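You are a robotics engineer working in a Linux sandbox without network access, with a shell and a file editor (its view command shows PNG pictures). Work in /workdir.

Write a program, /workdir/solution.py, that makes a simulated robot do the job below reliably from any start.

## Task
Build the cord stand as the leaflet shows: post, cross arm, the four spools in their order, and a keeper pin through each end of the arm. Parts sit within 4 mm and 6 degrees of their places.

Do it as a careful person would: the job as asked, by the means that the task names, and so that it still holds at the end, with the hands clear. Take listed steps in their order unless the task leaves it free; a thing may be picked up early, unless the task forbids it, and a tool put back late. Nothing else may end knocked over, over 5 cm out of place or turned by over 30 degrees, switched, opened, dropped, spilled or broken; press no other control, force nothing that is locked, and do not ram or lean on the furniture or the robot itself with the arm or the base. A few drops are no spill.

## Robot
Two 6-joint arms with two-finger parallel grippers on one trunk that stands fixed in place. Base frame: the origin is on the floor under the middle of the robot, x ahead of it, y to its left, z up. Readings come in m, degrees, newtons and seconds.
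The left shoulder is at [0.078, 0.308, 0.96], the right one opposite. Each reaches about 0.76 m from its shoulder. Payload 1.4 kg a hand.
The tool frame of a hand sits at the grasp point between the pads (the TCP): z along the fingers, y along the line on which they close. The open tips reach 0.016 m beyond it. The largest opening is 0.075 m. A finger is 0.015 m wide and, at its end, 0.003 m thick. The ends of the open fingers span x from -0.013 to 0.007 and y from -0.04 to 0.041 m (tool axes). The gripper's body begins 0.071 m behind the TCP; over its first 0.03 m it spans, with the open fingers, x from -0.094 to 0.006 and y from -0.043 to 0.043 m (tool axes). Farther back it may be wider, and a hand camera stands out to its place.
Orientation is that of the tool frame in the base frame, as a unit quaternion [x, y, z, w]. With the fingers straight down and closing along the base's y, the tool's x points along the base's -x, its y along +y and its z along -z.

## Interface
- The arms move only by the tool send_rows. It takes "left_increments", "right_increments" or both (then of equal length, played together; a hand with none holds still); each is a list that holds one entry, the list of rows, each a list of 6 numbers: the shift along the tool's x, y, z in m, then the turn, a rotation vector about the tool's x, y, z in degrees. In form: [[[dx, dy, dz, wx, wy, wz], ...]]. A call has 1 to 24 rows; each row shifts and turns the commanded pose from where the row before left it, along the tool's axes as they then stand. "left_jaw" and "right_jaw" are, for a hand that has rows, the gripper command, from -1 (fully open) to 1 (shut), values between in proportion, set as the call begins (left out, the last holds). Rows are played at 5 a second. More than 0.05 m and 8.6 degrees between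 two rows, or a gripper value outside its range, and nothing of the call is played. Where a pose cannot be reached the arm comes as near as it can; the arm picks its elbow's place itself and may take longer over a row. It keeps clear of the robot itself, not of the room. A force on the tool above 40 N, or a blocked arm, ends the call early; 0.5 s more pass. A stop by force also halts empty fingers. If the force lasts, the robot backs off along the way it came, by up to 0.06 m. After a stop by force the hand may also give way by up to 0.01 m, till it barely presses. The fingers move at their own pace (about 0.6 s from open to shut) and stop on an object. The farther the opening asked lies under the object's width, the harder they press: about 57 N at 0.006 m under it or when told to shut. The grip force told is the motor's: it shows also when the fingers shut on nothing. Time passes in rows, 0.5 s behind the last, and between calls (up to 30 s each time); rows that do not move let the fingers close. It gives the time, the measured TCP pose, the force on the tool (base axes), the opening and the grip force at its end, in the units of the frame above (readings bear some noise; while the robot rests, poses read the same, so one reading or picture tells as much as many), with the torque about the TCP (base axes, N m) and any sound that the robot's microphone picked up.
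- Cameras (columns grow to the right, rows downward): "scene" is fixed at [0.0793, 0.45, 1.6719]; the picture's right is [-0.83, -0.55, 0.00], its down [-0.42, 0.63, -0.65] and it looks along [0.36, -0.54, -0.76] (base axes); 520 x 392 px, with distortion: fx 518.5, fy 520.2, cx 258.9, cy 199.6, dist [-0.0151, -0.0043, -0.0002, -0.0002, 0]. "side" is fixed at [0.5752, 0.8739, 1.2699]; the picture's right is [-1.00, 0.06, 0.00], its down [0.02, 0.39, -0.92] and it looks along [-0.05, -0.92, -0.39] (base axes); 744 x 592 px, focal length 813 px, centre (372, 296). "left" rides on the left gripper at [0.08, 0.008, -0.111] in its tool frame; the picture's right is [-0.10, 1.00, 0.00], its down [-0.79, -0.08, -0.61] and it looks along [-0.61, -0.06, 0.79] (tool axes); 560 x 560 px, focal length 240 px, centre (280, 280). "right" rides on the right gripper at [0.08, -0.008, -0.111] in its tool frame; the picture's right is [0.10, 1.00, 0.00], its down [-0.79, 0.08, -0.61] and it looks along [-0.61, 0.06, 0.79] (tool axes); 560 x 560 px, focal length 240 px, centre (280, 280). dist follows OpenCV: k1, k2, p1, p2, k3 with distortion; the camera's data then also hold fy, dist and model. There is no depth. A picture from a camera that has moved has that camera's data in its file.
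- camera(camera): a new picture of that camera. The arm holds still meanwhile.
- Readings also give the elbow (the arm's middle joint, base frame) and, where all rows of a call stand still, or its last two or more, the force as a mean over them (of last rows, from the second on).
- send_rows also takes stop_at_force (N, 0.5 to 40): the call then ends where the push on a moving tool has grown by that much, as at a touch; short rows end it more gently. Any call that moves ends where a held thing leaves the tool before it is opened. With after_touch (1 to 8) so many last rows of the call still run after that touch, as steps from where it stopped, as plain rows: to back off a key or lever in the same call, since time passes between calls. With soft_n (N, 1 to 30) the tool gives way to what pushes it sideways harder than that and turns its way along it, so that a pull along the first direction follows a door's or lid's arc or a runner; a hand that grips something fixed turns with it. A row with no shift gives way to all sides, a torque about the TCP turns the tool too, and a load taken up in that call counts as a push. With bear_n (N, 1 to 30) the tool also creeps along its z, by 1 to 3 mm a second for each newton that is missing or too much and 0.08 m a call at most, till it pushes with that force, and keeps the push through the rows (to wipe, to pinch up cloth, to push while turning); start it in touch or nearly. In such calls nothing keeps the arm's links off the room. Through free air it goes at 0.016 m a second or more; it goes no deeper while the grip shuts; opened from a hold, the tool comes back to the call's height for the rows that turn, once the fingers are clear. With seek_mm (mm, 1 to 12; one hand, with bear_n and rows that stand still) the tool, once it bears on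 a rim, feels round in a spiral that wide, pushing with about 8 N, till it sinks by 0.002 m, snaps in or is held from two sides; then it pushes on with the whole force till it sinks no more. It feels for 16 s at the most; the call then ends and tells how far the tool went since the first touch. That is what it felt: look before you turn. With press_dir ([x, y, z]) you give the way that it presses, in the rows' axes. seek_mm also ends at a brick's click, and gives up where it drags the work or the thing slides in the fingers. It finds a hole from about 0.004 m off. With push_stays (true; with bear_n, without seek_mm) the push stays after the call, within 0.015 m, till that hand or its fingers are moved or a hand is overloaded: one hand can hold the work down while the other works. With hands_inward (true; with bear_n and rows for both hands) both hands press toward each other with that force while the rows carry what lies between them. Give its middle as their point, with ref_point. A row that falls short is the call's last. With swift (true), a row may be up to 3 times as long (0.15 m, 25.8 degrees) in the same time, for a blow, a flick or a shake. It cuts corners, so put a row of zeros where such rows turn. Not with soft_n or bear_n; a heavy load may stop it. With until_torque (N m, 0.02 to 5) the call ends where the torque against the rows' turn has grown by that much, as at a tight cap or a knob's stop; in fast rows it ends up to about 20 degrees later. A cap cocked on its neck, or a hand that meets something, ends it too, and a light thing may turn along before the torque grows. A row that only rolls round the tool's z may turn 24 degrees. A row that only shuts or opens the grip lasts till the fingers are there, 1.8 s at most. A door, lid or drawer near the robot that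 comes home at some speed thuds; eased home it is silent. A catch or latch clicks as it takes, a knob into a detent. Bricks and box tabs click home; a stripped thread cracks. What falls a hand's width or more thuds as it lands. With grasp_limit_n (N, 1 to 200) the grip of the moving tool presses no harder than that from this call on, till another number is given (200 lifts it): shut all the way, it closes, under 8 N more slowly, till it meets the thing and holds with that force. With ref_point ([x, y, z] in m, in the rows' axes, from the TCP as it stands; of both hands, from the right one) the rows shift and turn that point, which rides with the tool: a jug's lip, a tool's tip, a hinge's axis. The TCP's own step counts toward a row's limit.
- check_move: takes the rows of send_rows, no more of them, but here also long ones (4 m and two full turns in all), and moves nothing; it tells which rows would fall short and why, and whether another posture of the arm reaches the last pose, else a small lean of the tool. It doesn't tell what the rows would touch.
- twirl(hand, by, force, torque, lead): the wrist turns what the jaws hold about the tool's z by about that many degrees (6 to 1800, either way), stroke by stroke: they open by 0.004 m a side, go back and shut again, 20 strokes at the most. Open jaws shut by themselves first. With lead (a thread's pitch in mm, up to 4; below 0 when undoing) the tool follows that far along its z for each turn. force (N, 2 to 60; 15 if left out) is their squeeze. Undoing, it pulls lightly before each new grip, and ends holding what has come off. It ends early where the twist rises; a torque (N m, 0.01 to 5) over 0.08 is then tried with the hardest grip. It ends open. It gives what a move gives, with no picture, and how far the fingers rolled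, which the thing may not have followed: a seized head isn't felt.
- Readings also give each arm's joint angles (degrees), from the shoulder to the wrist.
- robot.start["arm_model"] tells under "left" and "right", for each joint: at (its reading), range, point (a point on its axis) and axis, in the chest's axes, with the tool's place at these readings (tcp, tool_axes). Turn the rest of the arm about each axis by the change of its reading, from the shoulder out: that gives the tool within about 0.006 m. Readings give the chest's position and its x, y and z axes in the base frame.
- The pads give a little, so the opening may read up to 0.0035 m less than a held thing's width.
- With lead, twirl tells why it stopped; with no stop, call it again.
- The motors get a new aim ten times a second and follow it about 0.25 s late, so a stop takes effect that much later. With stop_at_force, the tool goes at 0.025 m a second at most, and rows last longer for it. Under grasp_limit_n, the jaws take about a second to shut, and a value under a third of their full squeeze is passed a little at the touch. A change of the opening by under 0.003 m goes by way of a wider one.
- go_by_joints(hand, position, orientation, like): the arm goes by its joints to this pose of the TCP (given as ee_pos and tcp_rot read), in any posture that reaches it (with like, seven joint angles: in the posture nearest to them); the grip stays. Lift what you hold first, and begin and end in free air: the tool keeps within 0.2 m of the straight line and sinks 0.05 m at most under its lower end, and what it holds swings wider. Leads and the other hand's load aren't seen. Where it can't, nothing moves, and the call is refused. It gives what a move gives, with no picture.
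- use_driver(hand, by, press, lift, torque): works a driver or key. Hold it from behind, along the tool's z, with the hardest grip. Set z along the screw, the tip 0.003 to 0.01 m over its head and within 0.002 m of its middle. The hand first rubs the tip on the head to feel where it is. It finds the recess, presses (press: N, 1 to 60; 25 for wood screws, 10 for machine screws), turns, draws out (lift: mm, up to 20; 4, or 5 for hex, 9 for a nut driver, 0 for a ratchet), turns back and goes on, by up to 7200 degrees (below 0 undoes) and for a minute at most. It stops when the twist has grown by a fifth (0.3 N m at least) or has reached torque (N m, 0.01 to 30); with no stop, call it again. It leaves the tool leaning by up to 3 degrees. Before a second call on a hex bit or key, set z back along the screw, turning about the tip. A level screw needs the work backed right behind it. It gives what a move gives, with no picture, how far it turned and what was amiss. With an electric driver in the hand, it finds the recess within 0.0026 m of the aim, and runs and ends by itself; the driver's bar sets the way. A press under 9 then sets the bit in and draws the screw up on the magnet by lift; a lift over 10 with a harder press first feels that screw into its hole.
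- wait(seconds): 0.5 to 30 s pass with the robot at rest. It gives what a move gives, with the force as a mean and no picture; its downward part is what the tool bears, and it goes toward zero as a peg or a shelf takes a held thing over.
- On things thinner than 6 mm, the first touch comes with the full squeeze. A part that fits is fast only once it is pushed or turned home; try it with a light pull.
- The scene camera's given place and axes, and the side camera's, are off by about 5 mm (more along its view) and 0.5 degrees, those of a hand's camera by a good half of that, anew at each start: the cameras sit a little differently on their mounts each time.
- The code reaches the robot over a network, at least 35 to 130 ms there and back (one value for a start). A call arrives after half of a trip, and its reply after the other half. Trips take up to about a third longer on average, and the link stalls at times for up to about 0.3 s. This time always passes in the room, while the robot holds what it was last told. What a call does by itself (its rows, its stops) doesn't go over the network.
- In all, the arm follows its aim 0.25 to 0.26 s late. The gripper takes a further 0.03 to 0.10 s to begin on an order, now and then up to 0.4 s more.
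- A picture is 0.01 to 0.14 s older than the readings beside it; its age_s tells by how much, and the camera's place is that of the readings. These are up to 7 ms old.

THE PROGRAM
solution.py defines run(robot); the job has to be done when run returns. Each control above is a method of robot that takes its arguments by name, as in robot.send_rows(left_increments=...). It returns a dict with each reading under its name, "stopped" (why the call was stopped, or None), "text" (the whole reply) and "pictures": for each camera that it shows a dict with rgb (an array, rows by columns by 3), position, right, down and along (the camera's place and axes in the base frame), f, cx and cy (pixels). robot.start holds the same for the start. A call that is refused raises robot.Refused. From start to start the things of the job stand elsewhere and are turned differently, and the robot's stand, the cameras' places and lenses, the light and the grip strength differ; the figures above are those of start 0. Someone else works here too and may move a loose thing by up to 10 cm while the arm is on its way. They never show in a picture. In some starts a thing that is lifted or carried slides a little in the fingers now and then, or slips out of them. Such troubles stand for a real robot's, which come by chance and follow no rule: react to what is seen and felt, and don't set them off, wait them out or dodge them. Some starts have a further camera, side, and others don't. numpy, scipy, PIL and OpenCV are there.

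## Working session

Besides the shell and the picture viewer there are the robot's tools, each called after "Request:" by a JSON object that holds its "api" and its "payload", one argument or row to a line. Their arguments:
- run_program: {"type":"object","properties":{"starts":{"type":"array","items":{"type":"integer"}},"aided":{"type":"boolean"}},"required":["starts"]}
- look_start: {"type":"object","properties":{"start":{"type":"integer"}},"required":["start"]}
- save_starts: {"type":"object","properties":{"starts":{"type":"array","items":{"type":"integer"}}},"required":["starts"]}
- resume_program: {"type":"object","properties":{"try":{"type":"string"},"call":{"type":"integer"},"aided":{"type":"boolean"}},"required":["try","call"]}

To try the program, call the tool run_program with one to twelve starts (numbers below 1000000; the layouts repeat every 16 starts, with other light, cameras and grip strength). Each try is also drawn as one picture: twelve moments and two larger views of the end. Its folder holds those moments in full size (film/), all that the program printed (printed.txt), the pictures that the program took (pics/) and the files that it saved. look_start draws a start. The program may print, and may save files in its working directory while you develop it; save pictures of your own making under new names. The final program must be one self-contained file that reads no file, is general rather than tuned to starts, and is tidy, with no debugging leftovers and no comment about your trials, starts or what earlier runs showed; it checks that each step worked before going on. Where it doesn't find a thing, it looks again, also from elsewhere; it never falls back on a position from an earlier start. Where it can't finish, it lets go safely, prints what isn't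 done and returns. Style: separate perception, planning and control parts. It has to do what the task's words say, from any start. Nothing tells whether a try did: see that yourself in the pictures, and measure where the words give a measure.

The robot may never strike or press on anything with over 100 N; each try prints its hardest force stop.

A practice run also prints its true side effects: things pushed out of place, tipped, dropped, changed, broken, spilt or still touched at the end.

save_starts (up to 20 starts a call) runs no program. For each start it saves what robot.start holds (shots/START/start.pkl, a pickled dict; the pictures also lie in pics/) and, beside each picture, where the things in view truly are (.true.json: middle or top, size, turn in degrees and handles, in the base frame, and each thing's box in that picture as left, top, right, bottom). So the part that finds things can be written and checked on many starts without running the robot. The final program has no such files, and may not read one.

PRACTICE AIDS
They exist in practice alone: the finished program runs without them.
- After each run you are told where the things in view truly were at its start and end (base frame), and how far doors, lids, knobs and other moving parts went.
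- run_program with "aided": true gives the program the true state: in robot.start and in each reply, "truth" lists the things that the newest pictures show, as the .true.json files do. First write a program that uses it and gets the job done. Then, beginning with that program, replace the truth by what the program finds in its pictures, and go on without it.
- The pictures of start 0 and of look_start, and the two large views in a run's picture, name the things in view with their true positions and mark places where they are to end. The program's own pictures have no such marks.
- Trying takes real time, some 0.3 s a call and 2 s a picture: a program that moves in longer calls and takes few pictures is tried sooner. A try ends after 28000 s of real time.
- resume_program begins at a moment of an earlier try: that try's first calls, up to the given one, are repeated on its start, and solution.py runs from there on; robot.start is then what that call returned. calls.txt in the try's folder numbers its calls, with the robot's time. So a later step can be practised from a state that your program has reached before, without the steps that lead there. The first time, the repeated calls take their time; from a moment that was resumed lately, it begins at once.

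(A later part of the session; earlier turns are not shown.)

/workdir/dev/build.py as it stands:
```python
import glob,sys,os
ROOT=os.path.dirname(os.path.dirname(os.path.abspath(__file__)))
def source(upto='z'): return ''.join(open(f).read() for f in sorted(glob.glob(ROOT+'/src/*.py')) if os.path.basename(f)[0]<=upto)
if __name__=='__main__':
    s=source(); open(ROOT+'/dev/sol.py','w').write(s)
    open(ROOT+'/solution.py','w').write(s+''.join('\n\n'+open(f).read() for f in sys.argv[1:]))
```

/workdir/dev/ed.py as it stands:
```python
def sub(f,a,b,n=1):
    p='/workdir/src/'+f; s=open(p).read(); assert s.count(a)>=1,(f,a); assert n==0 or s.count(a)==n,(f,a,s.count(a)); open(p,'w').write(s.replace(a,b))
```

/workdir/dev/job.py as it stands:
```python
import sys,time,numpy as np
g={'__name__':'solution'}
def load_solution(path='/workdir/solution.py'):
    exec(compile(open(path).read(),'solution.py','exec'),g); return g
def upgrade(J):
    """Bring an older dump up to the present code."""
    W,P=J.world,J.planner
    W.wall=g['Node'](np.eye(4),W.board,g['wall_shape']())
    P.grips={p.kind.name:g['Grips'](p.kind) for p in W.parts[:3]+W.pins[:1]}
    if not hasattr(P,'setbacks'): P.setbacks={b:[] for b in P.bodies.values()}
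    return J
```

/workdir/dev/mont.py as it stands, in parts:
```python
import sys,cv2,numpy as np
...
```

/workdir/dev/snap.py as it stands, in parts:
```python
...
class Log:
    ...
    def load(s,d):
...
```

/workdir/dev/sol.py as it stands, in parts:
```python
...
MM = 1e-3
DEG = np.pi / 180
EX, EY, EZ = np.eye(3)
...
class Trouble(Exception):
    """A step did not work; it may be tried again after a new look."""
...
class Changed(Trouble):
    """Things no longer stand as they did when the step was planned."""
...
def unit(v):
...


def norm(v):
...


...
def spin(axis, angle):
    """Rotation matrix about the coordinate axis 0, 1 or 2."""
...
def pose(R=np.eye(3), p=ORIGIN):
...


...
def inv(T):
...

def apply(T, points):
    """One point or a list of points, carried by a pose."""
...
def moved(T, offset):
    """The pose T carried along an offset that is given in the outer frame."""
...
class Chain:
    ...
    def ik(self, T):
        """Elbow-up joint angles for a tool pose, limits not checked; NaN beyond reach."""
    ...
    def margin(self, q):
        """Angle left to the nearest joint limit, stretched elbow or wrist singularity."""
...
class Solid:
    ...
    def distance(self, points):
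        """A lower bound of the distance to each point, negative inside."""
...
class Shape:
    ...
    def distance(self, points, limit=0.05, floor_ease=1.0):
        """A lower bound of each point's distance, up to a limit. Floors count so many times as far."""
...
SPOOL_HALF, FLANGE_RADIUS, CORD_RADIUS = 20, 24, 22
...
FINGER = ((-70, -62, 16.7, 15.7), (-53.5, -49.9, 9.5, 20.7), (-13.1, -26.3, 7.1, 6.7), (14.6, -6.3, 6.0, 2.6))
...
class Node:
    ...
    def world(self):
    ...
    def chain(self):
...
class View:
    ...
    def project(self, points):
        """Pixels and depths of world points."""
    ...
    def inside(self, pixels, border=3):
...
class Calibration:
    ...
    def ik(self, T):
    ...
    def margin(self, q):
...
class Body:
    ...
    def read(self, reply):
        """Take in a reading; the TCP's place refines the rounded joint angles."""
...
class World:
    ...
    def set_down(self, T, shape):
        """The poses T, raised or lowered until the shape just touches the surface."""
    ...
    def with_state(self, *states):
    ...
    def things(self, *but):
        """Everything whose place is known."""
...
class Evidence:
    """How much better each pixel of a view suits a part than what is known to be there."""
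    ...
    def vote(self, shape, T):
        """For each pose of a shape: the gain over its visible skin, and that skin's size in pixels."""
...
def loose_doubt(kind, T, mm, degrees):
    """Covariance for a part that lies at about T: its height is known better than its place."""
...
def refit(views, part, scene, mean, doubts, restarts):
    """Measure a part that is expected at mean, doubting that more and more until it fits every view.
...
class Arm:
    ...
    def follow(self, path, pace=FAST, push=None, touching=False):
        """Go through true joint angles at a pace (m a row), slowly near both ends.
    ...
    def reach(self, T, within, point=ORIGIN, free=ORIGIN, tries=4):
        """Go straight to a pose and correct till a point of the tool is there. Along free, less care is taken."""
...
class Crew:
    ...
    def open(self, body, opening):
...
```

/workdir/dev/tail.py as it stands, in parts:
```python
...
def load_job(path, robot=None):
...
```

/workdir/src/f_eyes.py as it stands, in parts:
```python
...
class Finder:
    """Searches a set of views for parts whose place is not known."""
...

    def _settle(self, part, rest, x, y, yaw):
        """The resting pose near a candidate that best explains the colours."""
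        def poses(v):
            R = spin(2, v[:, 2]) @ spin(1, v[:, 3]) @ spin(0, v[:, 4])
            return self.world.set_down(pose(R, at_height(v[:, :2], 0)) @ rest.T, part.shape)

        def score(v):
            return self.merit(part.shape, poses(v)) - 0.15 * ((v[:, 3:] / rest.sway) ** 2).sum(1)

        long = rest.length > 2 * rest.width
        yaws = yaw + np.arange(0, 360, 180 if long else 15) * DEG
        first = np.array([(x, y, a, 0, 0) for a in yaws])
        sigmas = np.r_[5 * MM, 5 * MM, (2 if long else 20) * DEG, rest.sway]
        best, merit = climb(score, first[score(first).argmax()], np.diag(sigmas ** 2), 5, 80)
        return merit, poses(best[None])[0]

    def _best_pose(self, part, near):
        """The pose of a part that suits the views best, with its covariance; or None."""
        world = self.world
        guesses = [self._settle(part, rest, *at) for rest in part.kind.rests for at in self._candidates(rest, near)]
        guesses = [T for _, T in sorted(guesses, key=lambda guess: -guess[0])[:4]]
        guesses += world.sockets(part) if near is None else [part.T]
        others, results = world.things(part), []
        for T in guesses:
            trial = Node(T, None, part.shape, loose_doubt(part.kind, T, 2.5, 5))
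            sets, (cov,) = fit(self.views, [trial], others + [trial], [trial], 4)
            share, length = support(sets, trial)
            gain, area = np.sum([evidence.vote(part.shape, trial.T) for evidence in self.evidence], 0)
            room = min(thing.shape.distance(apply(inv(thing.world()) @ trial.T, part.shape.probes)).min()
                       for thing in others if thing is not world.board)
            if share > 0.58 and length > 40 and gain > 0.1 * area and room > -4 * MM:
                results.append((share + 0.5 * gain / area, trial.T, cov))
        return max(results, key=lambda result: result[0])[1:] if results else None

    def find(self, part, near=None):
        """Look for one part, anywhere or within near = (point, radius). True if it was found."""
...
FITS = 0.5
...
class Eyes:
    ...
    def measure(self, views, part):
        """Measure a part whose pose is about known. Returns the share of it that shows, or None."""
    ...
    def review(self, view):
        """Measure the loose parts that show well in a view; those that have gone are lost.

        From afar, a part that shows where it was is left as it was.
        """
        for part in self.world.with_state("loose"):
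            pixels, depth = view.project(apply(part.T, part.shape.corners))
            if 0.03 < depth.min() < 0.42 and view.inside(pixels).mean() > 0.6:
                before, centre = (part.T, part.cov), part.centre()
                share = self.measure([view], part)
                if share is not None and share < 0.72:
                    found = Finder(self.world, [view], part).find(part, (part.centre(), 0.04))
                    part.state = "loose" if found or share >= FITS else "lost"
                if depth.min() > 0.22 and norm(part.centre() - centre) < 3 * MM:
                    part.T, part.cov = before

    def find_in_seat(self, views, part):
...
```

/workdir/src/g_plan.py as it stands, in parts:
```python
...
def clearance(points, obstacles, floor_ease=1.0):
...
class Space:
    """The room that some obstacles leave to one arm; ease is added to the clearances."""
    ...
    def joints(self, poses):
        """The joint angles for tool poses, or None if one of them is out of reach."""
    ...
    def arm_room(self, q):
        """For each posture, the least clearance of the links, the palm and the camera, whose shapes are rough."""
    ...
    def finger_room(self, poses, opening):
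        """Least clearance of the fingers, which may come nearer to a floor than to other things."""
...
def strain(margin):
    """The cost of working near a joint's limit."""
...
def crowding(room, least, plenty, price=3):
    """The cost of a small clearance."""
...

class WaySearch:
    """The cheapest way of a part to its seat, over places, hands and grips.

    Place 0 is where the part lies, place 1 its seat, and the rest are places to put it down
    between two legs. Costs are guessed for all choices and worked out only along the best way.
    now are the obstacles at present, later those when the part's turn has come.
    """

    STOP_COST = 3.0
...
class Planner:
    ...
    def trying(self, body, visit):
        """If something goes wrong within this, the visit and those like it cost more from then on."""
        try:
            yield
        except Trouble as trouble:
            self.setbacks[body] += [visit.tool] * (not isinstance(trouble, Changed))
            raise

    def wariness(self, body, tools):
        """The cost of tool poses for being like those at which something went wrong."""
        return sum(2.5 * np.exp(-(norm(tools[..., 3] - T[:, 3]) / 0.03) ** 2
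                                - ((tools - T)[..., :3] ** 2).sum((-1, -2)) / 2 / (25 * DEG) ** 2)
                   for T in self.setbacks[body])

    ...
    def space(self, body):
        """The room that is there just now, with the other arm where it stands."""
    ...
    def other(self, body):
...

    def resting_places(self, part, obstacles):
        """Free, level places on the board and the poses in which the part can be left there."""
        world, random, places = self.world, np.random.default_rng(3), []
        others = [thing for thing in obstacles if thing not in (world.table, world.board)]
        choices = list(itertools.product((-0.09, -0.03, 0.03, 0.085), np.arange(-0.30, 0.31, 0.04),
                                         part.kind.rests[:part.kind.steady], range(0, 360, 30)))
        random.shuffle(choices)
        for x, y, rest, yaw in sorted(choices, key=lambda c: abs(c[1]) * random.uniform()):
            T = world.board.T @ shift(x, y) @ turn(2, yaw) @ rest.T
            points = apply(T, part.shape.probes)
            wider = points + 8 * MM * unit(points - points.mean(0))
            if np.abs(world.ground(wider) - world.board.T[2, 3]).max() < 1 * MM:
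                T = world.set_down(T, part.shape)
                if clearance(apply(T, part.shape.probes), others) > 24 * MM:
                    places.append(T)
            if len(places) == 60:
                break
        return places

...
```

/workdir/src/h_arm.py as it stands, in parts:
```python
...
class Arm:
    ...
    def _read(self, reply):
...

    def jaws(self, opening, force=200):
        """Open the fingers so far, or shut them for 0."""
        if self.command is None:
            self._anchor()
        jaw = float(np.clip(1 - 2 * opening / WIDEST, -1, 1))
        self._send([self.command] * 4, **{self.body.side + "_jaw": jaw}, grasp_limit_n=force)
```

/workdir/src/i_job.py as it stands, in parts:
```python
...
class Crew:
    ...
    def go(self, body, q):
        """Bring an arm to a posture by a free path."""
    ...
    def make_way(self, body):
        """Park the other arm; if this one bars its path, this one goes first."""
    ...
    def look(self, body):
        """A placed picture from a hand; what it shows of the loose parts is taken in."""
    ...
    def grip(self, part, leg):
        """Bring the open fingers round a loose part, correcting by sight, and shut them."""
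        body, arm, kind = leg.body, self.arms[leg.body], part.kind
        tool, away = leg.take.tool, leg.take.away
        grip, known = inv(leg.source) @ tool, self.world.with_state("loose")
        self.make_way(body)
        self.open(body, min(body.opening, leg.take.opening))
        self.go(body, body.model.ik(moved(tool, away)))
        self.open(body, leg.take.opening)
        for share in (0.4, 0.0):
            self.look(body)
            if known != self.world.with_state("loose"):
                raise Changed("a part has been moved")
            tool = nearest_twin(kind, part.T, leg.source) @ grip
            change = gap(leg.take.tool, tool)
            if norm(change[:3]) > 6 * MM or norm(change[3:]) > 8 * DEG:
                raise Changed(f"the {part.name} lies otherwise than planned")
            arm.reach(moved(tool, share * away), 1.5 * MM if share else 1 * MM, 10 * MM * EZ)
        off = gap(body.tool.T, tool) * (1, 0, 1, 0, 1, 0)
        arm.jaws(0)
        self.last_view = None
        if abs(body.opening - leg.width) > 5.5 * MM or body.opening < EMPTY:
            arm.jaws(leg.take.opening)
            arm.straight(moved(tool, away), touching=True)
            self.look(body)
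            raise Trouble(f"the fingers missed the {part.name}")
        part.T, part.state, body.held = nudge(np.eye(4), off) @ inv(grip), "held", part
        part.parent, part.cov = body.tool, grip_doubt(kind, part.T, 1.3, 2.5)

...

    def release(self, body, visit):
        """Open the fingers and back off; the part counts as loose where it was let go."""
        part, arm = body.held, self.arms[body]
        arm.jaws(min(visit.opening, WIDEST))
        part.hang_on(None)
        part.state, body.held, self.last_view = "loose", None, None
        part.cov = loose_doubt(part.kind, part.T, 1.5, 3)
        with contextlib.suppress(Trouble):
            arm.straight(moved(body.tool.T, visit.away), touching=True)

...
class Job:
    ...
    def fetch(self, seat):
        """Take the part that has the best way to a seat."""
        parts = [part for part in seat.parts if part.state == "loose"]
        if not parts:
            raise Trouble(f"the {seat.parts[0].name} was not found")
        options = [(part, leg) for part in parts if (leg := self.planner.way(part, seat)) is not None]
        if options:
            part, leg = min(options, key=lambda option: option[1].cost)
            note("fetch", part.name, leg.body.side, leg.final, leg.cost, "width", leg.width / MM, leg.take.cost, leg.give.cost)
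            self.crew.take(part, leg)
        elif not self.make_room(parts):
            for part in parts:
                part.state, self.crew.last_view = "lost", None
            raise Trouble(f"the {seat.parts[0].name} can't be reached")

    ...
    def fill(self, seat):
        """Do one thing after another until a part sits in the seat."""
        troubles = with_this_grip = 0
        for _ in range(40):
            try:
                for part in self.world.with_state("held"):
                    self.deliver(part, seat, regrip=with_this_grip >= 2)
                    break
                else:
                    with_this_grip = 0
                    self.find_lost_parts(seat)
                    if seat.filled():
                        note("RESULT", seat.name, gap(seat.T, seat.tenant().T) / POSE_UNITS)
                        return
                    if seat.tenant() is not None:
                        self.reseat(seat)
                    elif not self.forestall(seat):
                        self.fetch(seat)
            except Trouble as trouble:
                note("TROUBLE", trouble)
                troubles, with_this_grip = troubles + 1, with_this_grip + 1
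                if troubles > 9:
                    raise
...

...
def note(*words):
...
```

```bash
cd /workdir; cat dev/snap.py
```

```text
import sys; sys.path.insert(0,'/workdir/dev')
from sol import *
import ov
from mont import mont
np.set_printoptions(precision=2,suppress=True,linewidth=200)
SHAPES=[FINGER_SHAPES[1],FINGER_SHAPES[-1],*LINKS,PALM,CAMERA]
class Log:
    def __init__(s,run):
        s.pics,s.snaps,n={}, [],0
        for a,b,c in ov.stream(run):
            if a=='camera': n+=1; s.pics[n]=dict(c['pictures'][b['camera']],name=b['camera'],truth=c.get('truth'))
            elif a=='snap': c['n']=b; s.snaps.append(c)
        s.W=World()
    def load(s,d):
        W=s.W; W.board.T=d['board']; W.foot.T,W.foot.cov=d['foot'][1:]
        for p,(state,Tw,T,cov) in zip(W.parts,d['parts']):
            p.state,p.T,p.cov=state,T,cov; p.parent=None if np.allclose(Tw,T) else Node(Tw@inv(T))
        V=[]
        for n,eye,t0,robot in d['views']:
            pic=dict(s.pics[n],rgb=cv2.imdecode(s.pics[n]['rgb'],1)); v=View(pic,Node(eye),[Node(T,None,SHAPES[k]) for T,k in robot]); v.tones+=t0-v.tones[0,0]; v.number=n; V.append(v)
        return W,V,W.parts[d['part']]
    def get(s,n,name,k=0): return s.load([d for d in s.snaps if d['n']==n and name in s.W.parts[d['part']].name][k])
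def picture(view,sets,at,r,size=560,label=''):
    c=view.project(at)[0]; sc=size/(2*r)
    M=np.array([[sc,0,size/2-c[0]*sc],[0,sc,size/2-c[1]*sc]]); im=cv2.warpAffine(np.uint8(np.clip(view.rgb,0,255))[...,::-1].copy(),M,(size,size),flags=cv2.INTER_CUBIC)
    f=lambda p: np.int32((np.clip(p,-999,2000)*sc+M[:,2])*16)
    for e in sets:
        if e.view is view:
            for a,b,t,x in zip(view.project(apply(e.thing.world(),e.points))[0],e.found,e.trust,e.residuals()):
                col=(0,255,0) if t>.2 and abs(x)<1 else (0,0,255) if t>.2 else (255,0,255)
                if t>.2 and abs(x)>=1: cv2.line(im,f(a),f(b),col,1,cv2.LINE_AA,4)
                cv2.circle(im,f(a),14,col,-1,cv2.LINE_AA,4)
    cv2.putText(im,f'{view.number} {label}',(4,16),0,.55,(0,255,255),1); return im
def edges(view,things,scene):
    S=[Edges(view,t,scene) for t in things]
    for e in S: e.search(np.ones(len(e.points)))
    return S
def pair(L,n,name,k=-1):
    """both views with the holder's tool as a shared node"""
    W,V,p=L.get(n,name,k); own=V[0]; tool=Node(own.robot[-1].T,cov=spread(2,2,2,.5,.5,.5))
    own.eye.hang_on(tool); F=own.robot[-3:-1]
    for f in F+[own.robot[-1]]: f.hang_on(tool)
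    if p.state=='held': p.hang_on(tool)
    if len(V)>1: V[1].robot[:2]=F; V[1].eye.cov=spread(2,2,2,.5,.5,.5)
    return W,V,p,tool,F
```

```bash
cd /workdir; cat > dev/an19.py <<'E'
from snap import *
import glob,time
rnd=np.random.default_rng(0); rows=[]
for run in sys.argv[2:]:
    L=Log(run)
    for d in L.snaps:
        if d['parts'][d['part']][0]!='loose' or len(d['views'])!=1 or rnd.uniform()>.45: continue
        W,V,p=L.load(d); v=V[0]
        if p.parent is not None: continue
        E=Evidence(v,W.things(p)); T0,c0=p.T,p.cov
        for gone in (0,1):
            if gone:
                a=rnd.uniform(0,6.28); T=moved(T0,rnd.uniform(.05,.1)*np.array([np.cos(a),np.sin(a),0])); p.T=W.set_down(T,p.shape); p.cov=c0
                if min(t.shape.distance(apply(inv(t.world())@p.T,p.shape.probes)).min() for t in W.things(p)[2:])<0.002: continue
            px,depth=v.project(apply(p.T,p.shape.corners))
            if not(.03<depth.min()<.42 and v.inside(px).mean()>.6): continue
            gain,area=E.vote(p.shape,p.T)
            doubts=[p.cov+loose_doubt(p.kind,p.T,*by) for by in((.8,1.5),(3,6),(7,12))]
            share=refit([v],p,W.things(),p.T,doubts,0)
            rows.append((run,d['n'],p.name,gone,-1 if share is None else share,gain/(area+1e-6),area,depth.min()))
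import pickle; pickle.dump(rows,open(sys.argv[1],'wb'))
E
(OMP_NUM_THREADS=1 timeout 560 python dev/an19.py v/g1.pkl 015_start54 015_start57 014_start68 014_start60 015_start66 015_start51 &  OMP_NUM_THREADS=1 timeout 560 python dev/an19.py v/g2.pkl 014_start55 015_start64 015_start63 015_start53 015_start59 014_start61; wait)
python - <<'E'
import pickle,numpy as np
R=pickle.load(open('/workdir/v/g1.pkl','rb'))+pickle.load(open('/workdir/v/g2.pkl','rb'))
np.set_printoptions(precision=2,suppress=True,linewidth=200)
for name in sorted({r[2] for r in R}):
    for gone in (0,1):
        A=np.array([r[4:] for r in R if r[2]==name and r[3]==gone]); B=A[A[:,0]>=0]
        if len(B): print(f'{name:12s}',gone,len(A),len(B),'share',np.percentile(B[:,0],[0,5,50,95,100]),'vote',np.percentile(B[:,1],[0,5,25,50,75,95,100]))
print('present but weak')
for r in R:
    if not r[3] and 0<=r[4]<.55: print(r[:3],np.array(r[4:]))
E
```

```text
black spool  0 76 62 share [0.39 0.51 0.87 0.97 0.99] vote [-0.01  0.37  0.65  0.76  0.81  0.92  0.94]
black spool  1 55 46 share [0.   0.   0.01 0.19 0.22] vote [-0.99 -0.98 -0.95 -0.85 -0.66  0.06  0.39]
blue spool   0 117 97 share [0.22 0.66 0.9  0.97 0.99] vote [0.04 0.39 0.65 0.77 0.83 0.86 0.89]
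blue spool   1 81 66 share [0.   0.   0.03 0.16 0.54] vote [-0.99 -0.98 -0.92 -0.87 -0.75 -0.4  -0.04]
cross arm    0 80 77 share [0.68 0.73 0.85 0.95 0.97] vote [0.23 0.32 0.43 0.57 0.68 0.75 0.8 ]
cross arm    1 73 70 share [0.   0.02 0.23 0.61 0.83] vote [-0.93 -0.91 -0.8  -0.65 -0.4   0.36  0.64]
green spool  0 128 114 share [0.26 0.72 0.91 0.98 1.  ] vote [-0.12  0.51  0.7   0.76  0.8   0.86  0.91]
green spool  1 83 71 share [0.   0.   0.02 0.26 0.7 ] vote [-0.99 -0.99 -0.93 -0.82 -0.25  0.08  0.26]
keeper pin   0 397 257 share [0.33 0.68 0.86 0.96 1.  ] vote [-0.55  0.2   0.51  0.65  0.73  0.83  0.89]
keeper pin   1 289 169 share [0.   0.   0.   0.33 0.58] vote [-0.99 -0.99 -0.99 -0.97 -0.86 -0.66  0.01]
post         0 36 35 share [0.77 0.86 0.95 0.99 1.  ] vote [0.25 0.32 0.45 0.5  0.56 0.62 0.64]
post         1 30 28 share [0.   0.   0.03 0.44 0.63] vote [-0.99 -0.99 -0.94 -0.84 -0.56 -0.31  0.18]
red spool    0 85 76 share [0.66 0.77 0.93 0.97 1.  ] vote [0.53 0.63 0.7  0.73 0.8  0.88 0.9 ]
red spool    1 54 46 share [0.   0.   0.01 0.22 0.57] vote [-0.99 -0.99 -0.87 -0.75 -0.61 -0.02  0.25]
present but weak
('015_start54', 40, 'black spool') [  0.48   0.37 484.56   0.28]
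('015_start54', 44, 'black spool') [  0.49   0.37 444.91   0.28]
('015_start54', 55, 'black spool') [  0.39   0.31 424.61   0.28]
('015_start54', 58, 'black spool') [  0.51   0.38 382.84   0.28]
('015_start57', 62, 'keeper pin') [  0.33  -0.55 158.08   0.21]
('014_start60', 20, 'black spool') [  0.52   0.59 680.12   0.34]
('014_start55', 72, 'blue spool') [  0.27   0.08 449.35   0.4 ]
('015_start64', 23, 'green spool') [  0.26  -0.12 755.81   0.37]
('014_start61', 31, 'blue spool') [  0.22   0.04 723.25   0.37]
```

```bash
cd /workdir; rm -rf src_old3; cp -r src src_old3; cd dev; python - <<'E'
from ed import sub
sub('f_eyes.py','''    def _settle(self, part, rest, x, y, yaw):''','''    def colours(self, thing):
        """From 1 where all pixels have a thing's colours to -1 where all show what lies behind it."""
        gain, area = np.sum([evidence.vote(thing.shape, thing.world()) for evidence in self.evidence], 0)
        return gain / (area + 1e-6)

    def _settle(self, part, rest, x, y, yaw):''')
sub('f_eyes.py','''            gain, area = np.sum([evidence.vote(part.shape, trial.T) for evidence in self.evidence], 0)
''','''            colours = self.colours(trial)
''')
sub('f_eyes.py','''            if share > 0.58 and length > 40 and gain > 0.1 * area and room > -4 * MM:
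                results.append((share + 0.5 * gain / area, trial.T, cov))''','''            if share > 0.58 and length > 40 and colours > 0.1 and room > -4 * MM:
                results.append((share + 0.5 * colours, trial.T, cov))''')
sub('f_eyes.py','''        From afar, a part that shows where it was is left as it was.
''','''        From afar, a part is left as it was if its outline or its colours still show there.
''')
sub('f_eyes.py','''                before, centre = (part.T, part.cov), part.centre()
                share = self.measure([view], part)
                if share is not None and share < 0.72:
                    found = Finder(self.world, [view], part).find(part, (part.centre(), 0.04))
                    part.state = "loose" if found or share >= FITS else "lost"
                if depth.min() > 0.22 and norm(part.centre() - centre) < 3 * MM:
                    part.T, part.cov = before
''','''                before, centre, afar = (part.T, part.cov), part.centre(), depth.min() > 0.22
                share = self.measure([view], part)
                if share is not None and share < 0.72:
                    finder = Finder(self.world, [view], part)
                    colours = finder.colours(part)
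                    note("      colours", part.name, colours, afar)
                    found = (afar and colours > 0.3) or finder.find(part, (part.centre(), 0.04))
                    if not found and share < FITS and colours < (-0.2 if afar else 0.25):
                        part.state = "lost"
                if afar and norm(part.centre() - centre) < 3 * MM:
                    part.T, part.cov = before
''')
sub('g_plan.py','''            self.setbacks[body] += [visit.tool] * (not isinstance(trouble, Changed))
''','''            self.setbacks[body].append((visit.tool, 0.6 if isinstance(trouble, Changed) else 2.5))
''')
sub('g_plan.py','''        return sum(2.5 * np.exp(-(norm(tools[..., 3] - T[:, 3]) / 0.03) ** 2
                                - ((tools - T)[..., :3] ** 2).sum((-1, -2)) / 2 / (25 * DEG) ** 2)
                   for T in self.setbacks[body])''','''        return sum(cost * np.exp(-(norm(tools[..., 3] - T[:, 3]) / 0.03) ** 2
                                 - ((tools - T)[..., :3] ** 2).sum((-1, -2)) / 2 / (25 * DEG) ** 2)
                   for T, cost in self.setbacks[body])''')
sub('g_plan.py','''    def resting_places(self, part, obstacles):''','''    def stroke(self, part):
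        """How shut fingertips can roll a spool nearer that lies far out; None if they can't."""
        centre, axis = part.centre(), part.T[:3, 2]
        if part not in self.world.spools or abs(axis[2]) > 0.3:
            return None
        options, obstacles = [], self.obstacles(part)
        for body in self.bodies.values():
            outward = (centre - body.chain.base) * (1, 1, 0)
            stroke = Stroke(body, centre, axis, unit(outward))
            rolled = apply(moved(part.T, stroke.roll + 2 * MM * EZ), part.shape.probes)
            if norm(outward) > 0.6 and clearance(rolled, obstacles) > 0:
                options.append((stroke.choose_posture(Space(body, obstacles)), stroke))
        cost, stroke = min(options, key=lambda option: option[0], default=(np.inf, None))
        return stroke if cost < np.inf else None

    def resting_places(self, part, obstacles):''')
sub('g_plan.py','''class WaySearch:''','''class Stroke:
    """Shut fingertips come down on the cord of a lying spool and ride over it, so that it rolls."""

    ARC = np.linspace(25, -35, 7)[:, None] * DEG
    PRESS, RISE = 3 * MM, 0.025

    def __init__(self, body, centre, axis, outward):
        way = unit(np.cross(axis, EZ))
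        way *= -np.sign(way @ outward)
        rolls = FLANGE_RADIUS * MM * (self.ARC[0] - self.ARC) * way
        tips = (centre - 7 * MM * (axis @ outward) * axis + rolls
                + (CORD_RADIUS * MM - self.PRESS) * (np.cos(self.ARC) * EZ - np.sin(self.ARC) * way))
        self.tips = np.vstack([tips[0] + self.RISE * EZ, tips, tips[-1] + self.RISE * EZ])
        self.body, self.roll, self.heading, self.poses = body, rolls[-1], np.arctan2(outward[1], outward[0]), None

    def choose_posture(self, space):
        """Turn the hand so that it reaches and has room; returns the cost of that."""
        length, _, half_width, thickness = np.array(FINGER[-1]) * MM
        least = np.inf
        for swing, pitch, roll in itertools.product((-12, 0, 12), range(20, 51, 5), range(-90, 91, 45)):
            R = spin(2, self.heading + swing * DEG) @ spin(1, (90 + pitch) * DEG) @ spin(2, roll * DEG)
            poses = pose(R, self.tips - length * R[:, 2] + np.abs(R[2, :2]) @ (half_width, thickness) * EZ)
            q = space.joints(poses)
            cost = np.inf if q is None else strain(space.model.margin(q).min()) + (50 - pitch) / 60
            if cost < least and space.finger_room(poses, 0) > 3 * MM:
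                cost += crowding(space.arm_room(q).min(), 2 * MM, 15 * MM)
                least, self.poses = (cost, poses) if cost < least else (least, self.poses)
        return least


class WaySearch:''')
sub('i_job.py','''        grip, known = inv(leg.source) @ tool, self.world.with_state("loose")
''','''        grip = inv(leg.source) @ tool
        nearby = [other for other in self.world.with_state("loose") if norm(other.centre() - part.centre()) < 0.2]
''')
sub('i_job.py','''            if known != self.world.with_state("loose"):
''','''            if any(other.state == "lost" for other in nearby):
''')
sub('i_job.py','''    def release(self, body, visit):''','''    def roll_nearer(self, part, stroke):
        body, arm, centre = stroke.body, self.arms[stroke.body], part.centre()
        self.make_way(body)
        self.open(body, 0)
        self.go(body, body.model.ik(stroke.poses[0]))
        self.look(body)
        if part.state == "lost" or norm(part.centre() - centre) > 6 * MM:
            raise Changed(f"the {part.name} lies otherwise than planned")
        poses, centre = moved(stroke.poses, part.centre() - centre), part.centre()
        arm.reach(poses[0], 1.5 * MM)
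        arm.follow(body.model.ik(poses[1:]), 4 * MM, touching=True)
        part.T, part.cov = moved(part.T, stroke.roll), loose_doubt(part.kind, part.T, 5, 5)
        self.look(body)
        note("rolled", part.state, (part.centre() - centre) / MM, stroke.roll / MM)
        if norm(part.centre() - centre) < 5 * MM:
            raise Trouble(f"the {part.name} did not roll")

    def release(self, body, visit):''')
sub('i_job.py','''        options = [(part, leg) for part in parts if (leg := self.planner.way(part, seat)) is not None]
        if options:
            part, leg = min(options, key=lambda option: option[1].cost)
''','''        options = [(part, leg) for part in parts if (leg := self.planner.way(part, seat)) is not None]
        part, leg = min(options, key=lambda option: option[1].cost, default=(parts[0], None))
        stroke = self.planner.stroke(part) if leg is None or leg.cost > 12 else None
        if stroke is not None:
            self.crew.roll_nearer(part, stroke)
        elif leg is not None:
''')
sub('i_job.py','if troubles > 9:','if troubles > 12:')
E
cd ..; python dev/build.py dev/tail.py; cat dev/mkresume.sh dev/resume.py; cat > dev/t_far2.py <<'E'
from job import *
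g=load_solution(); globals().update({k:v for k,v in g.items() if not k.startswith('__')})
g['note']=lambda *w:print('   ',*w)
np.set_printoptions(precision=2)
for path in sys.argv[1:]:
    J=upgrade(load_job(path)); W,P=J.world,J.planner; P.setbacks={b:[] for b in P.setbacks}
    part=W.spools[3]; part.state='loose'
    for k in range(6):
        t=time.time(); leg=P.way(part,P.seats[5]); s=P.stroke(part)
        print(part.centre()/MM,'leg',leg and (round(leg.cost,1),leg.width),'stroke',s and (s.body.side,s.roll/MM,s.body.model.ik(s.poses[1])/DEG),round(time.time()-t,1))
        if not s: break
        part.T=moved(part.T,s.roll)
E
python dev/t_far2.py /workdir/runs/015_start64/job_244_t.pkl /workdir/v/play_012_start48/job_271_t.pkl
```

```text
cd /workdir; python dev/build.py dev/tail.py dev/resume.py; echo "RESUME = '$1'" >> solution.py
def _init3(s, robot):
    J = load_job(RESUME, robot); s.__dict__ = J.__dict__; W, P = s.world, s.planner
    W.wall = Node(np.eye(4), W.board, wall_shape()); P.grips = {p.kind.name: Grips(p.kind) for p in W.parts[:3] + W.pins[:1]}
    if not hasattr(P, 'setbacks'): P.setbacks = {b: [] for b in P.bodies.values()}
    for a in s.crew.arms.values(): a.command = None
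    s.crew.survey = lambda: s.crew.notice_drops(); _S['job'] = s
    global dump_job
    dump_job = lambda tag: None
Job.__init__ = _init3
[ 781.54 -181.39  759.84] leg None stroke ('right', array([-13.55,  21.17,  -0.  ]), array([  0.94,  90.14,  35.95, -13.83,  70.58,  82.62])) 0.2
[ 767.99 -160.22  759.84] leg None stroke ('right', array([-13.55,  21.17,  -0.  ]), array([  2.6 ,  85.84,  45.16, -18.73,  70.41,  82.58])) 0.3
[ 754.44 -139.05  759.84] leg None stroke None 0.4
[ 783.01 -296.88  764.31] leg (np.float64(12.1), np.float64(0.044)) stroke ('right', array([-25.13,   0.56,  -0.  ]), array([ -0.53,  82.45,  47.93, -14.04, 100.11,  94.69])) 1.5
[ 757.89 -296.32  764.31] leg (np.float64(10.6), np.float64(0.044)) stroke ('right', array([-25.13,   0.56,  -0.  ]), array([ -0.66,  74.88,  59.19, -12.69,  99.51,  95.45])) 1.7
[ 732.76 -295.76  764.31] leg (np.float64(4.3), np.float64(0.044)) stroke ('right', array([-25.13,   0.56,  -0.  ]), array([-0.82, 68.91, 67.09, -9.59, 98.81, 96.12])) 1.0
[ 707.63 -295.2   764.31] leg (np.float64(3.2), np.float64(0.044)) stroke ('right', array([-25.13,   0.56,  -0.  ]), array([-1.23, 65.24, 66.04,  5.12, 97.29, 97.21])) 0.4
[ 682.51 -294.64  764.31] leg (np.float64(2.5), np.float64(0.044)) stroke None 0.3
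```

```bash
cd /workdir/dev; python - <<'E'
from ed import sub
sub('g_plan.py','itertools.product((-12, 0, 12), range(20, 51, 5), range(-90, 91, 45))','itertools.product(range(-48, 49, 12), range(15, 51, 5), range(-90, 91, 30))')
E
cd ..; python dev/build.py dev/tail.py; python dev/t_far2.py /workdir/runs/015_start64/job_244_t.pkl
```

```text
[ 781.54 -181.39  759.84] leg None stroke ('right', array([-13.55,  21.17,  -0.  ]), array([  0.94,  90.14,  35.95, -13.83,  70.58,  82.62])) 0.7
[ 767.99 -160.22  759.84] leg None stroke ('right', array([-13.55,  21.17,  -0.  ]), array([  2.6 ,  85.84,  45.16, -18.73,  70.41,  82.58])) 0.9
[ 754.44 -139.05  759.84] leg None stroke ('right', array([-13.55,  21.17,  -0.  ]), array([  2.57,  88.34,  35.92,  -6.18,  34.53, -82.96])) 1.1
[ 740.89 -117.88  759.84] leg None stroke ('right', array([-13.55,  21.17,  -0.  ]), array([13.08, 78.72, 37.32, 15.41, 97.36, 66.54])) 1.3
[727.35 -96.72 759.84] leg None stroke ('right', array([-13.55,  21.17,  -0.  ]), array([13.73, 77.89, 38.25, 10.84, 77.4 , -8.87])) 1.5
[713.8  -75.55 759.84] leg None stroke ('right', array([-13.55,  21.17,  -0.  ]), array([ 18.04,  76.87,  37.89,  16.89,  79.96, -38.34])) 1.8
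```

```bash
cd /workdir; sed -i "s/    if not hasattr(P, 'setbacks'): P.setbacks = {b: \[\] for b in P.bodies.values()}/    P.setbacks = {b: [] for b in P.bodies.values()}/" dev/resume.py; sh dev/mkresume.sh /workdir/runs/015_start64/job_244_t.pkl; sed -n 240,250p runs/015_start64/calls.txt
```

```text
240 486.1 s send_rows
241 487.1 s go_by_joints
242 488.5 s send_rows
243 488.6 s camera
244 488.9 s camera
245 490.0 s camera
246 490.3 s camera
247 491.2 s camera
248 491.4 s camera
249 492.5 s camera
250 492.7 s camera
```

Request:
{"api": "resume_program", "payload": {
  "try": "015_start64",
  "call": 244
}}

```text
start 64: the program ran to its end; ended at 609 s after 57 calls; force stops 0; side effects: none; picture: runs/016_start64/film.png
truly, at the start (base frame, m): stand post middle [0.45, -0.225, 0.811], turned -90.0 degrees; cross arm middle [0.635, -0.197, 0.768], turned -179.0 degrees; black cord spool middle [0.591, 0.049, 0.773], turned 60.0 degrees; red cord spool middle [0.393, 0.108, 0.768], turned 19.0 degrees; green cord spool middle [0.694, -0.068, 0.764], turned -98.0 degrees; blue cord spool middle [0.505, 0.204, 0.773], turned -49.0 degrees; keeper pin middle [0.504, -0.272, 0.756], turned 132.0 degrees; keeper pin middle [0.512, -0.405, 0.756], turned 158.0 degrees; stand foot middle [0.485, -0.075, 0.767], turned -90.0 degrees; blue work board middle [0.525, -0.075, 0.756], turned -90.0 degrees
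truly, at the end (base frame, m): stand post middle [0.486, -0.075, 0.819], turned -90.0 degrees; cross arm middle [0.486, -0.075, 0.881], turned -90.0 degrees; black cord spool middle [0.486, -0.037, 0.888], turned 90.0 degrees; red cord spool middle [0.486, -0.112, 0.887], turned 90.0 degrees; green cord spool middle [0.737, -0.114, 0.764], turned 39.0 degrees; blue cord spool middle [0.485, -0.152, 0.887], turned -90.0 degrees; keeper pin middle [0.503, -0.271, 0.756], turned 132.0 degrees; keeper pin middle [0.511, -0.404, 0.756], turned 158.0 degrees
Giving up: the green spool can't be reached.
Not in place: green spool, right keeper pin, left keeper pin.
```

```bash
cd /workdir; cut -c1-200 runs/016_start64/notes.txt | head -60; python dev/ov.py 016_start64 3 4 5 6 7 8
```

```text
[  1    0s p01] look scene True 0.96 1520 [0. 0. 0. 0. 0. 0.]
[  2    0s p02] look side True 0.88 736 [0. 0. 0. 0. 0. 0.]
[  2    0s p02] find green spool  True [ 251.8 -104.9   15.7]
[  2    0s p02] RESULT post [ 0.  -0.1  0.  -0.2  0.1  0.1]
[  2    0s p02] RESULT cross arm [ 0.1 -0.7  0.9 -0.   0.2 -0.7]
[  2    0s p02] RESULT red spool [-1.7 -0.1  0.3 -0.2 -0.2 -0. ]
[  2    0s p02] RESULT black spool [ 1.5  0.   0.7 -0.2 -0.2  0. ]
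[  2    0s p02] RESULT blue spool [-2.3  0.5  0.9  0.2 -0.5 -0. ]
[  6  503s p03] look right True 0.0 0 [0. 0. 0. 0. 0. 0.]
[  6  503s p03]       measure green spool loose 0.95 552 [-0.1  1.6  2.2 -1.6 -2.1  0. ]
[ 10  510s p03]       reach 4 calls, miss [ 1.1 -0.3  3.3] [0.3 0.1 0.2]
[ 13  517s p04] look right True 1.0 39 [ 0.1 -0.9 -0.   0.1  0.   0.1]
[ 13  517s p04]       measure green spool loose 0.94 473 [ 1.  -4.4  0.4 -2.   0.2  0. ]
[ 13  517s p04] rolled loose [-10.8  17.7  -1. ] [-13.6  21.2  -0. ]
[ 15  520s p05] look right True 0.0 0 [0. 0. 0. 0. 0. 0.]
[ 19  527s p05]       reach 4 calls, miss [ 0.9 -0.2  5.4] [0.6 0.1 0.2]
[ 22  534s p06] look right True 1.0 374 [-0.2  0.3  0.  -0.  -0.   0. ]
[ 22  534s p06]       measure green spool loose 0.97 527 [-0.7 13.3  1.4 -1.3 -0.1  0. ]
[ 22  534s p06] rolled loose [-21.6  31.8   0.7] [-14.9  20.2  -0. ]
[ 25  545s p07] look right False 0.33 162 [0. 0. 0. 0. 0. 0.]
[ 26  545s p08] look right False 0.32 165 [0. 0. 0. 0. 0. 0.]
[ 26  545s p08] TROUBLE the right camera's picture could not be placed
[ 28  550s p09] look right True 0.42 149 [-0.   0.6 -0.3 -0.1 -0.1  0.1]
[ 28  550s p09]       measure green spool loose 0.88 530 [ 1.5 -2.   0.5 -0.1  0.2  0. ]
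[ 32  560s p10] look right False 0.35 174 [0. 0. 0. 0. 0. 0.]
[ 33  560s p11] look right False 0.32 174 [0. 0. 0. 0. 0. 0.]
[ 33  560s p11] TROUBLE the right camera's picture could not be placed
[ 36  572s p12] look right True 0.93 351 [ 1.2 -2.5  0.5  0.4  0.1  0. ]
[ 36  572s p12]       measure green spool loose 0.92 482 [ 1.7 -6.4  2.8 -1.7  0.2  0. ]
[ 36  572s p12] TROUBLE the green spool lies otherwise than planned
[ 36  572s p12] TROUBLE the green spool can't be reached
[ 38  575s p13] look scene True 0.94 1345 [0. 0. 0. 0. 0. 0.]
[ 39  575s p14] look side True 0.87 736 [0. 0. 0. 0. 0. 0.]
[ 39  575s p14] find green spool  True [213.4 -38.2  15.3]
[ 39  575s p14] TROUBLE the green spool can't be reached
[ 40  575s p15] look scene True 0.95 1345 [0. 0. 0. 0. 0. 0.]
[ 41  575s p16] look side True 0.87 736 [0. 0. 0. 0. 0. 0.]
[ 41  575s p16] find green spool  True [213.4 -37.9  15.3]
[ 41  575s p16] TROUBLE the green spool can't be reached
[ 42  575s p17] look scene True 0.95 1345 [0. 0. 0. 0. 0. 0.]
[ 43  575s p18] look side True 0.87 736 [0. 0. 0. 0. 0. 0.]
[ 43  575s p18] find green spool  True [213.3 -37.9  15.3]
[ 43  575s p18] TROUBLE the green spool can't be reached
[ 44  575s p19] look scene True 0.95 1345 [0. 0. 0. 0. 0. 0.]
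[ 45  575s p20] look side True 0.87 736 [0. 0. 0. 0. 0. 0.]
[ 45  575s p20] find green spool  True [213.4 -37.8  15.5]
[ 45  575s p20] TROUBLE the green spool can't be reached
[ 46  575s p21] look scene True 0.95 1344 [0. 0. 0. 0. 0. 0.]
[ 47  575s p22] look side True 0.87 736 [0. 0. 0. 0. 0. 0.]
[ 47  575s p22] find green spool  True [213.2 -37.8  15.3]
[ 47  575s p22] TROUBLE the green spool can't be reached
[ 48  575s p23] look scene True 0.94 1344 [0. 0. 0. 0. 0. 0.]
[ 49  575s p24] look side True 0.87 736 [0. 0. 0. 0. 0. 0.]
[ 49  575s p24] find green spool  True [213.3 -38.4  15. ]
[ 49  575s p24] TROUBLE the green spool can't be reached
[ 50  575s p25] look scene True 0.95 1342 [0. 0. 0. 0. 0. 0.]
[ 51  575s p26] look side True 0.87 736 [0. 0. 0. 0. 0. 0.]
[ 51  575s p26] find green spool  True [213.2 -38.3  14.9]
[ 51  575s p26] TROUBLE the green spool can't be reached
[ 52  575s p27] look scene True 0.94 1342 [0. 0. 0. 0. 0. 0.]
```

View /workdir/v/ov.png

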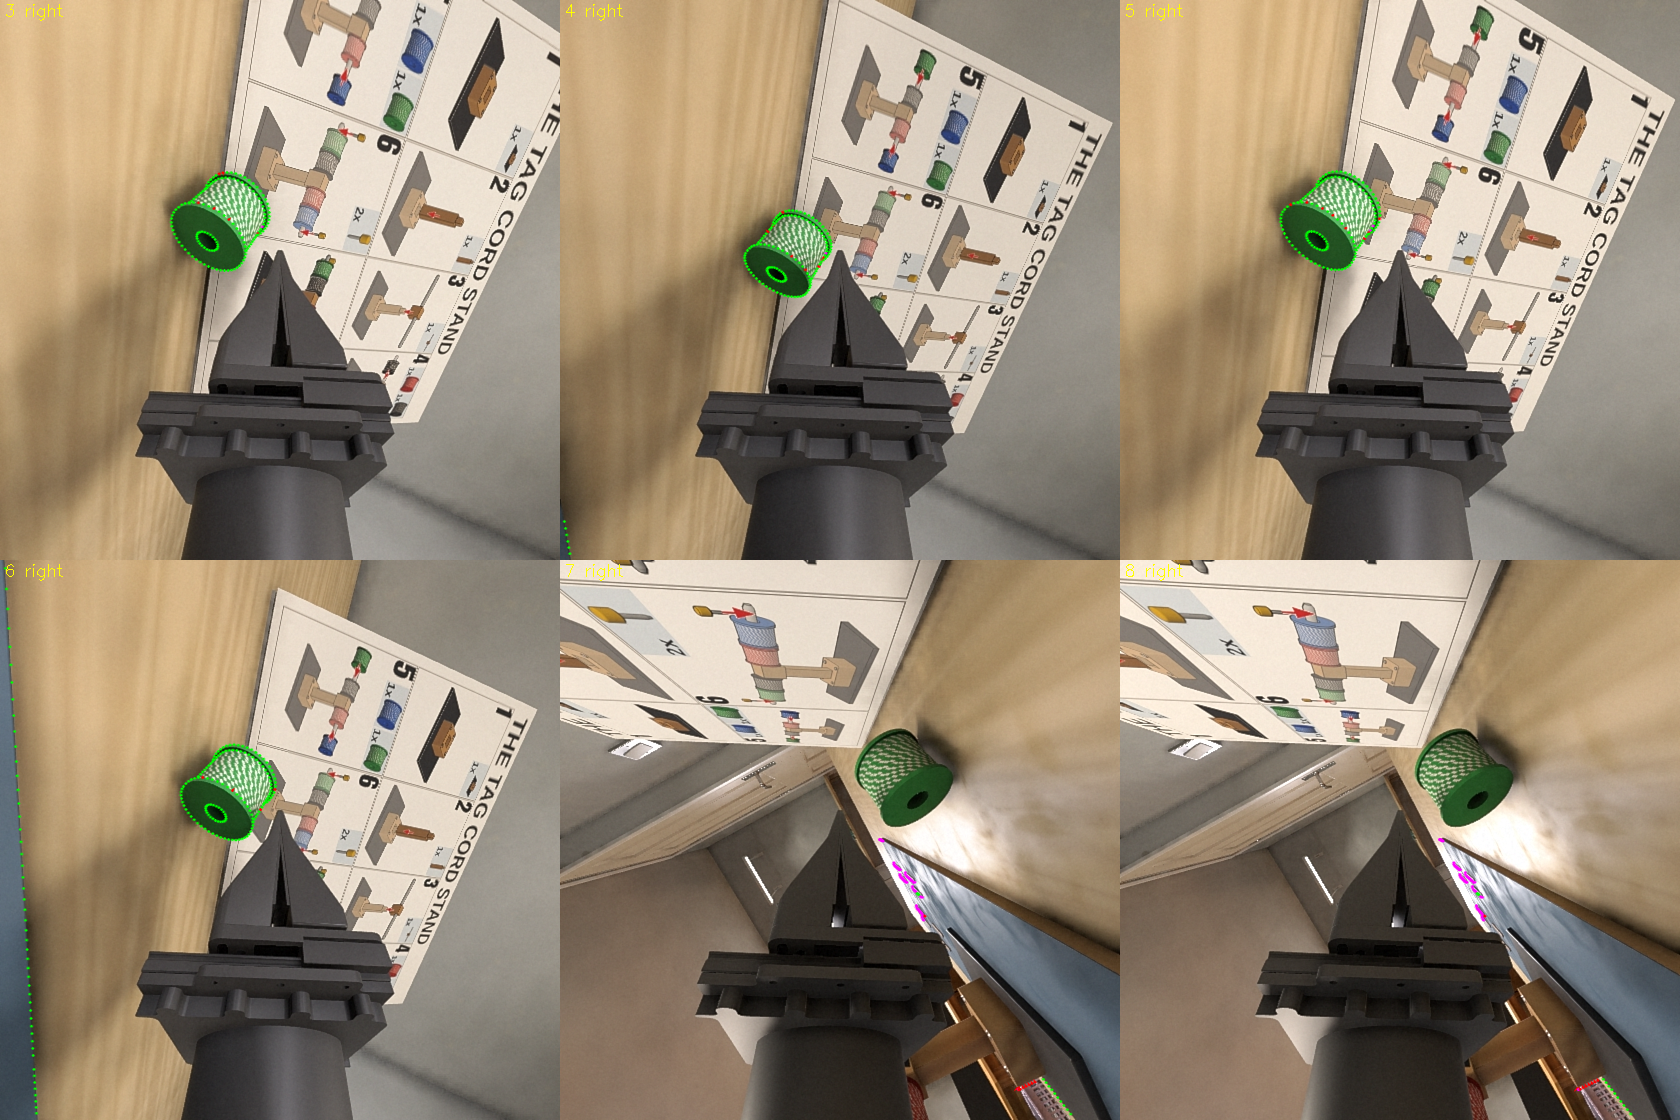

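```bash
cd /workdir/dev; python - <<'E'
from ed import sub
s=open('/workdir/src/i_job.py').read(); a=s.index('    def roll_nearer'); b=s.index('    def release(')
sub('i_job.py',s[a:b],'''    def roll_nearer(self, part, stroke):
        """Set a far spool rolling toward the robot; it then has to be found anew."""
        body, centre = stroke.body, part.centre()
        self.make_way(body)
        self.open(body, 0)
        self.go(body, body.model.ik(stroke.poses[0]))
        with contextlib.suppress(Trouble):
            self.look(body)
        if part.state == "lost" or norm(part.centre() - centre) > 10 * MM:
            raise Changed(f"the {part.name} lies otherwise than planned")
        part.state, self.last_view = "lost", None
        self.arms[body].follow(body.model.ik(moved(stroke.poses, part.centre() - centre)), 12 * MM, touching=True)
        self.arms[body].wait(3)

''')
sub('g_plan.py','PRESS, RISE = 3 * MM, 0.025','PRESS, RISE = 4.5 * MM, 0.025')
sub('g_plan.py','centre - 7 * MM * (axis @ outward)','centre - 12 * MM * (axis @ outward)')
sub('h_arm.py','''    def jaws(self, opening, force=200):
        """Open the fingers so far, or shut them for 0."""''','''    def wait(self, seconds):
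        self._read(self.robot.wait(seconds=seconds))

    def jaws(self, opening):
        """Open the fingers so far, or shut them for 0."""''')
sub('h_arm.py',''', **{self.body.side + "_jaw": jaw}, grasp_limit_n=force)''',''', **{self.body.side + "_jaw": jaw}, grasp_limit_n=200)''')
E
cd ..; grep -n "jaws(" src/*.py | grep -v "def "; sh dev/mkresume.sh /workdir/runs/015_start64/job_244_t.pkl
```

```text
src/i_job.py:34:            self.arms[body].jaws(opening)
src/i_job.py:128:                    arm.jaws(0)
src/i_job.py:153:        arm.jaws(0)
src/i_job.py:156:            arm.jaws(leg.take.opening)
src/i_job.py:185:        arm.jaws(min(visit.opening, WIDEST))
```

Request:
{"api": "resume_program", "payload": {
  "try": "015_start64",
  "call": 244
}}

```text
start 64: the program ran to its end; ended at 717 s after 103 calls; force stops 0; side effects: none; picture: runs/017_start64/film.png
truly, at the start (base frame, m): stand post middle [0.45, -0.225, 0.811], turned -90.0 degrees; cross arm middle [0.635, -0.197, 0.768], turned -179.0 degrees; black cord spool middle [0.591, 0.049, 0.773], turned 60.0 degrees; red cord spool middle [0.393, 0.108, 0.768], turned 19.0 degrees; green cord spool middle [0.694, -0.068, 0.764], turned -98.0 degrees; blue cord spool middle [0.505, 0.204, 0.773], turned -49.0 degrees; keeper pin middle [0.504, -0.272, 0.756], turned 132.0 degrees; keeper pin middle [0.512, -0.405, 0.756], turned 158.0 degrees; stand foot middle [0.485, -0.075, 0.767], turned -90.0 degrees; blue work board middle [0.525, -0.075, 0.756], turned -90.0 degrees
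truly, at the end (base frame, m): stand post middle [0.486, -0.075, 0.819], turned -90.0 degrees; cross arm middle [0.486, -0.075, 0.881], turned -90.0 degrees; black cord spool middle [0.486, -0.037, 0.888], turned 90.0 degrees; red cord spool middle [0.486, -0.112, 0.887], turned 90.0 degrees; green cord spool middle [0.757, -0.129, 0.765], turned 36.0 degrees; blue cord spool middle [0.485, -0.152, 0.887], turned -90.0 degrees; keeper pin middle [0.503, -0.271, 0.756], turned 132.0 degrees; keeper pin middle [0.511, -0.404, 0.756], turned 158.0 degrees
Giving up: the green spool can't be reached.
Not in place: green spool, right keeper pin, left keeper pin.
```

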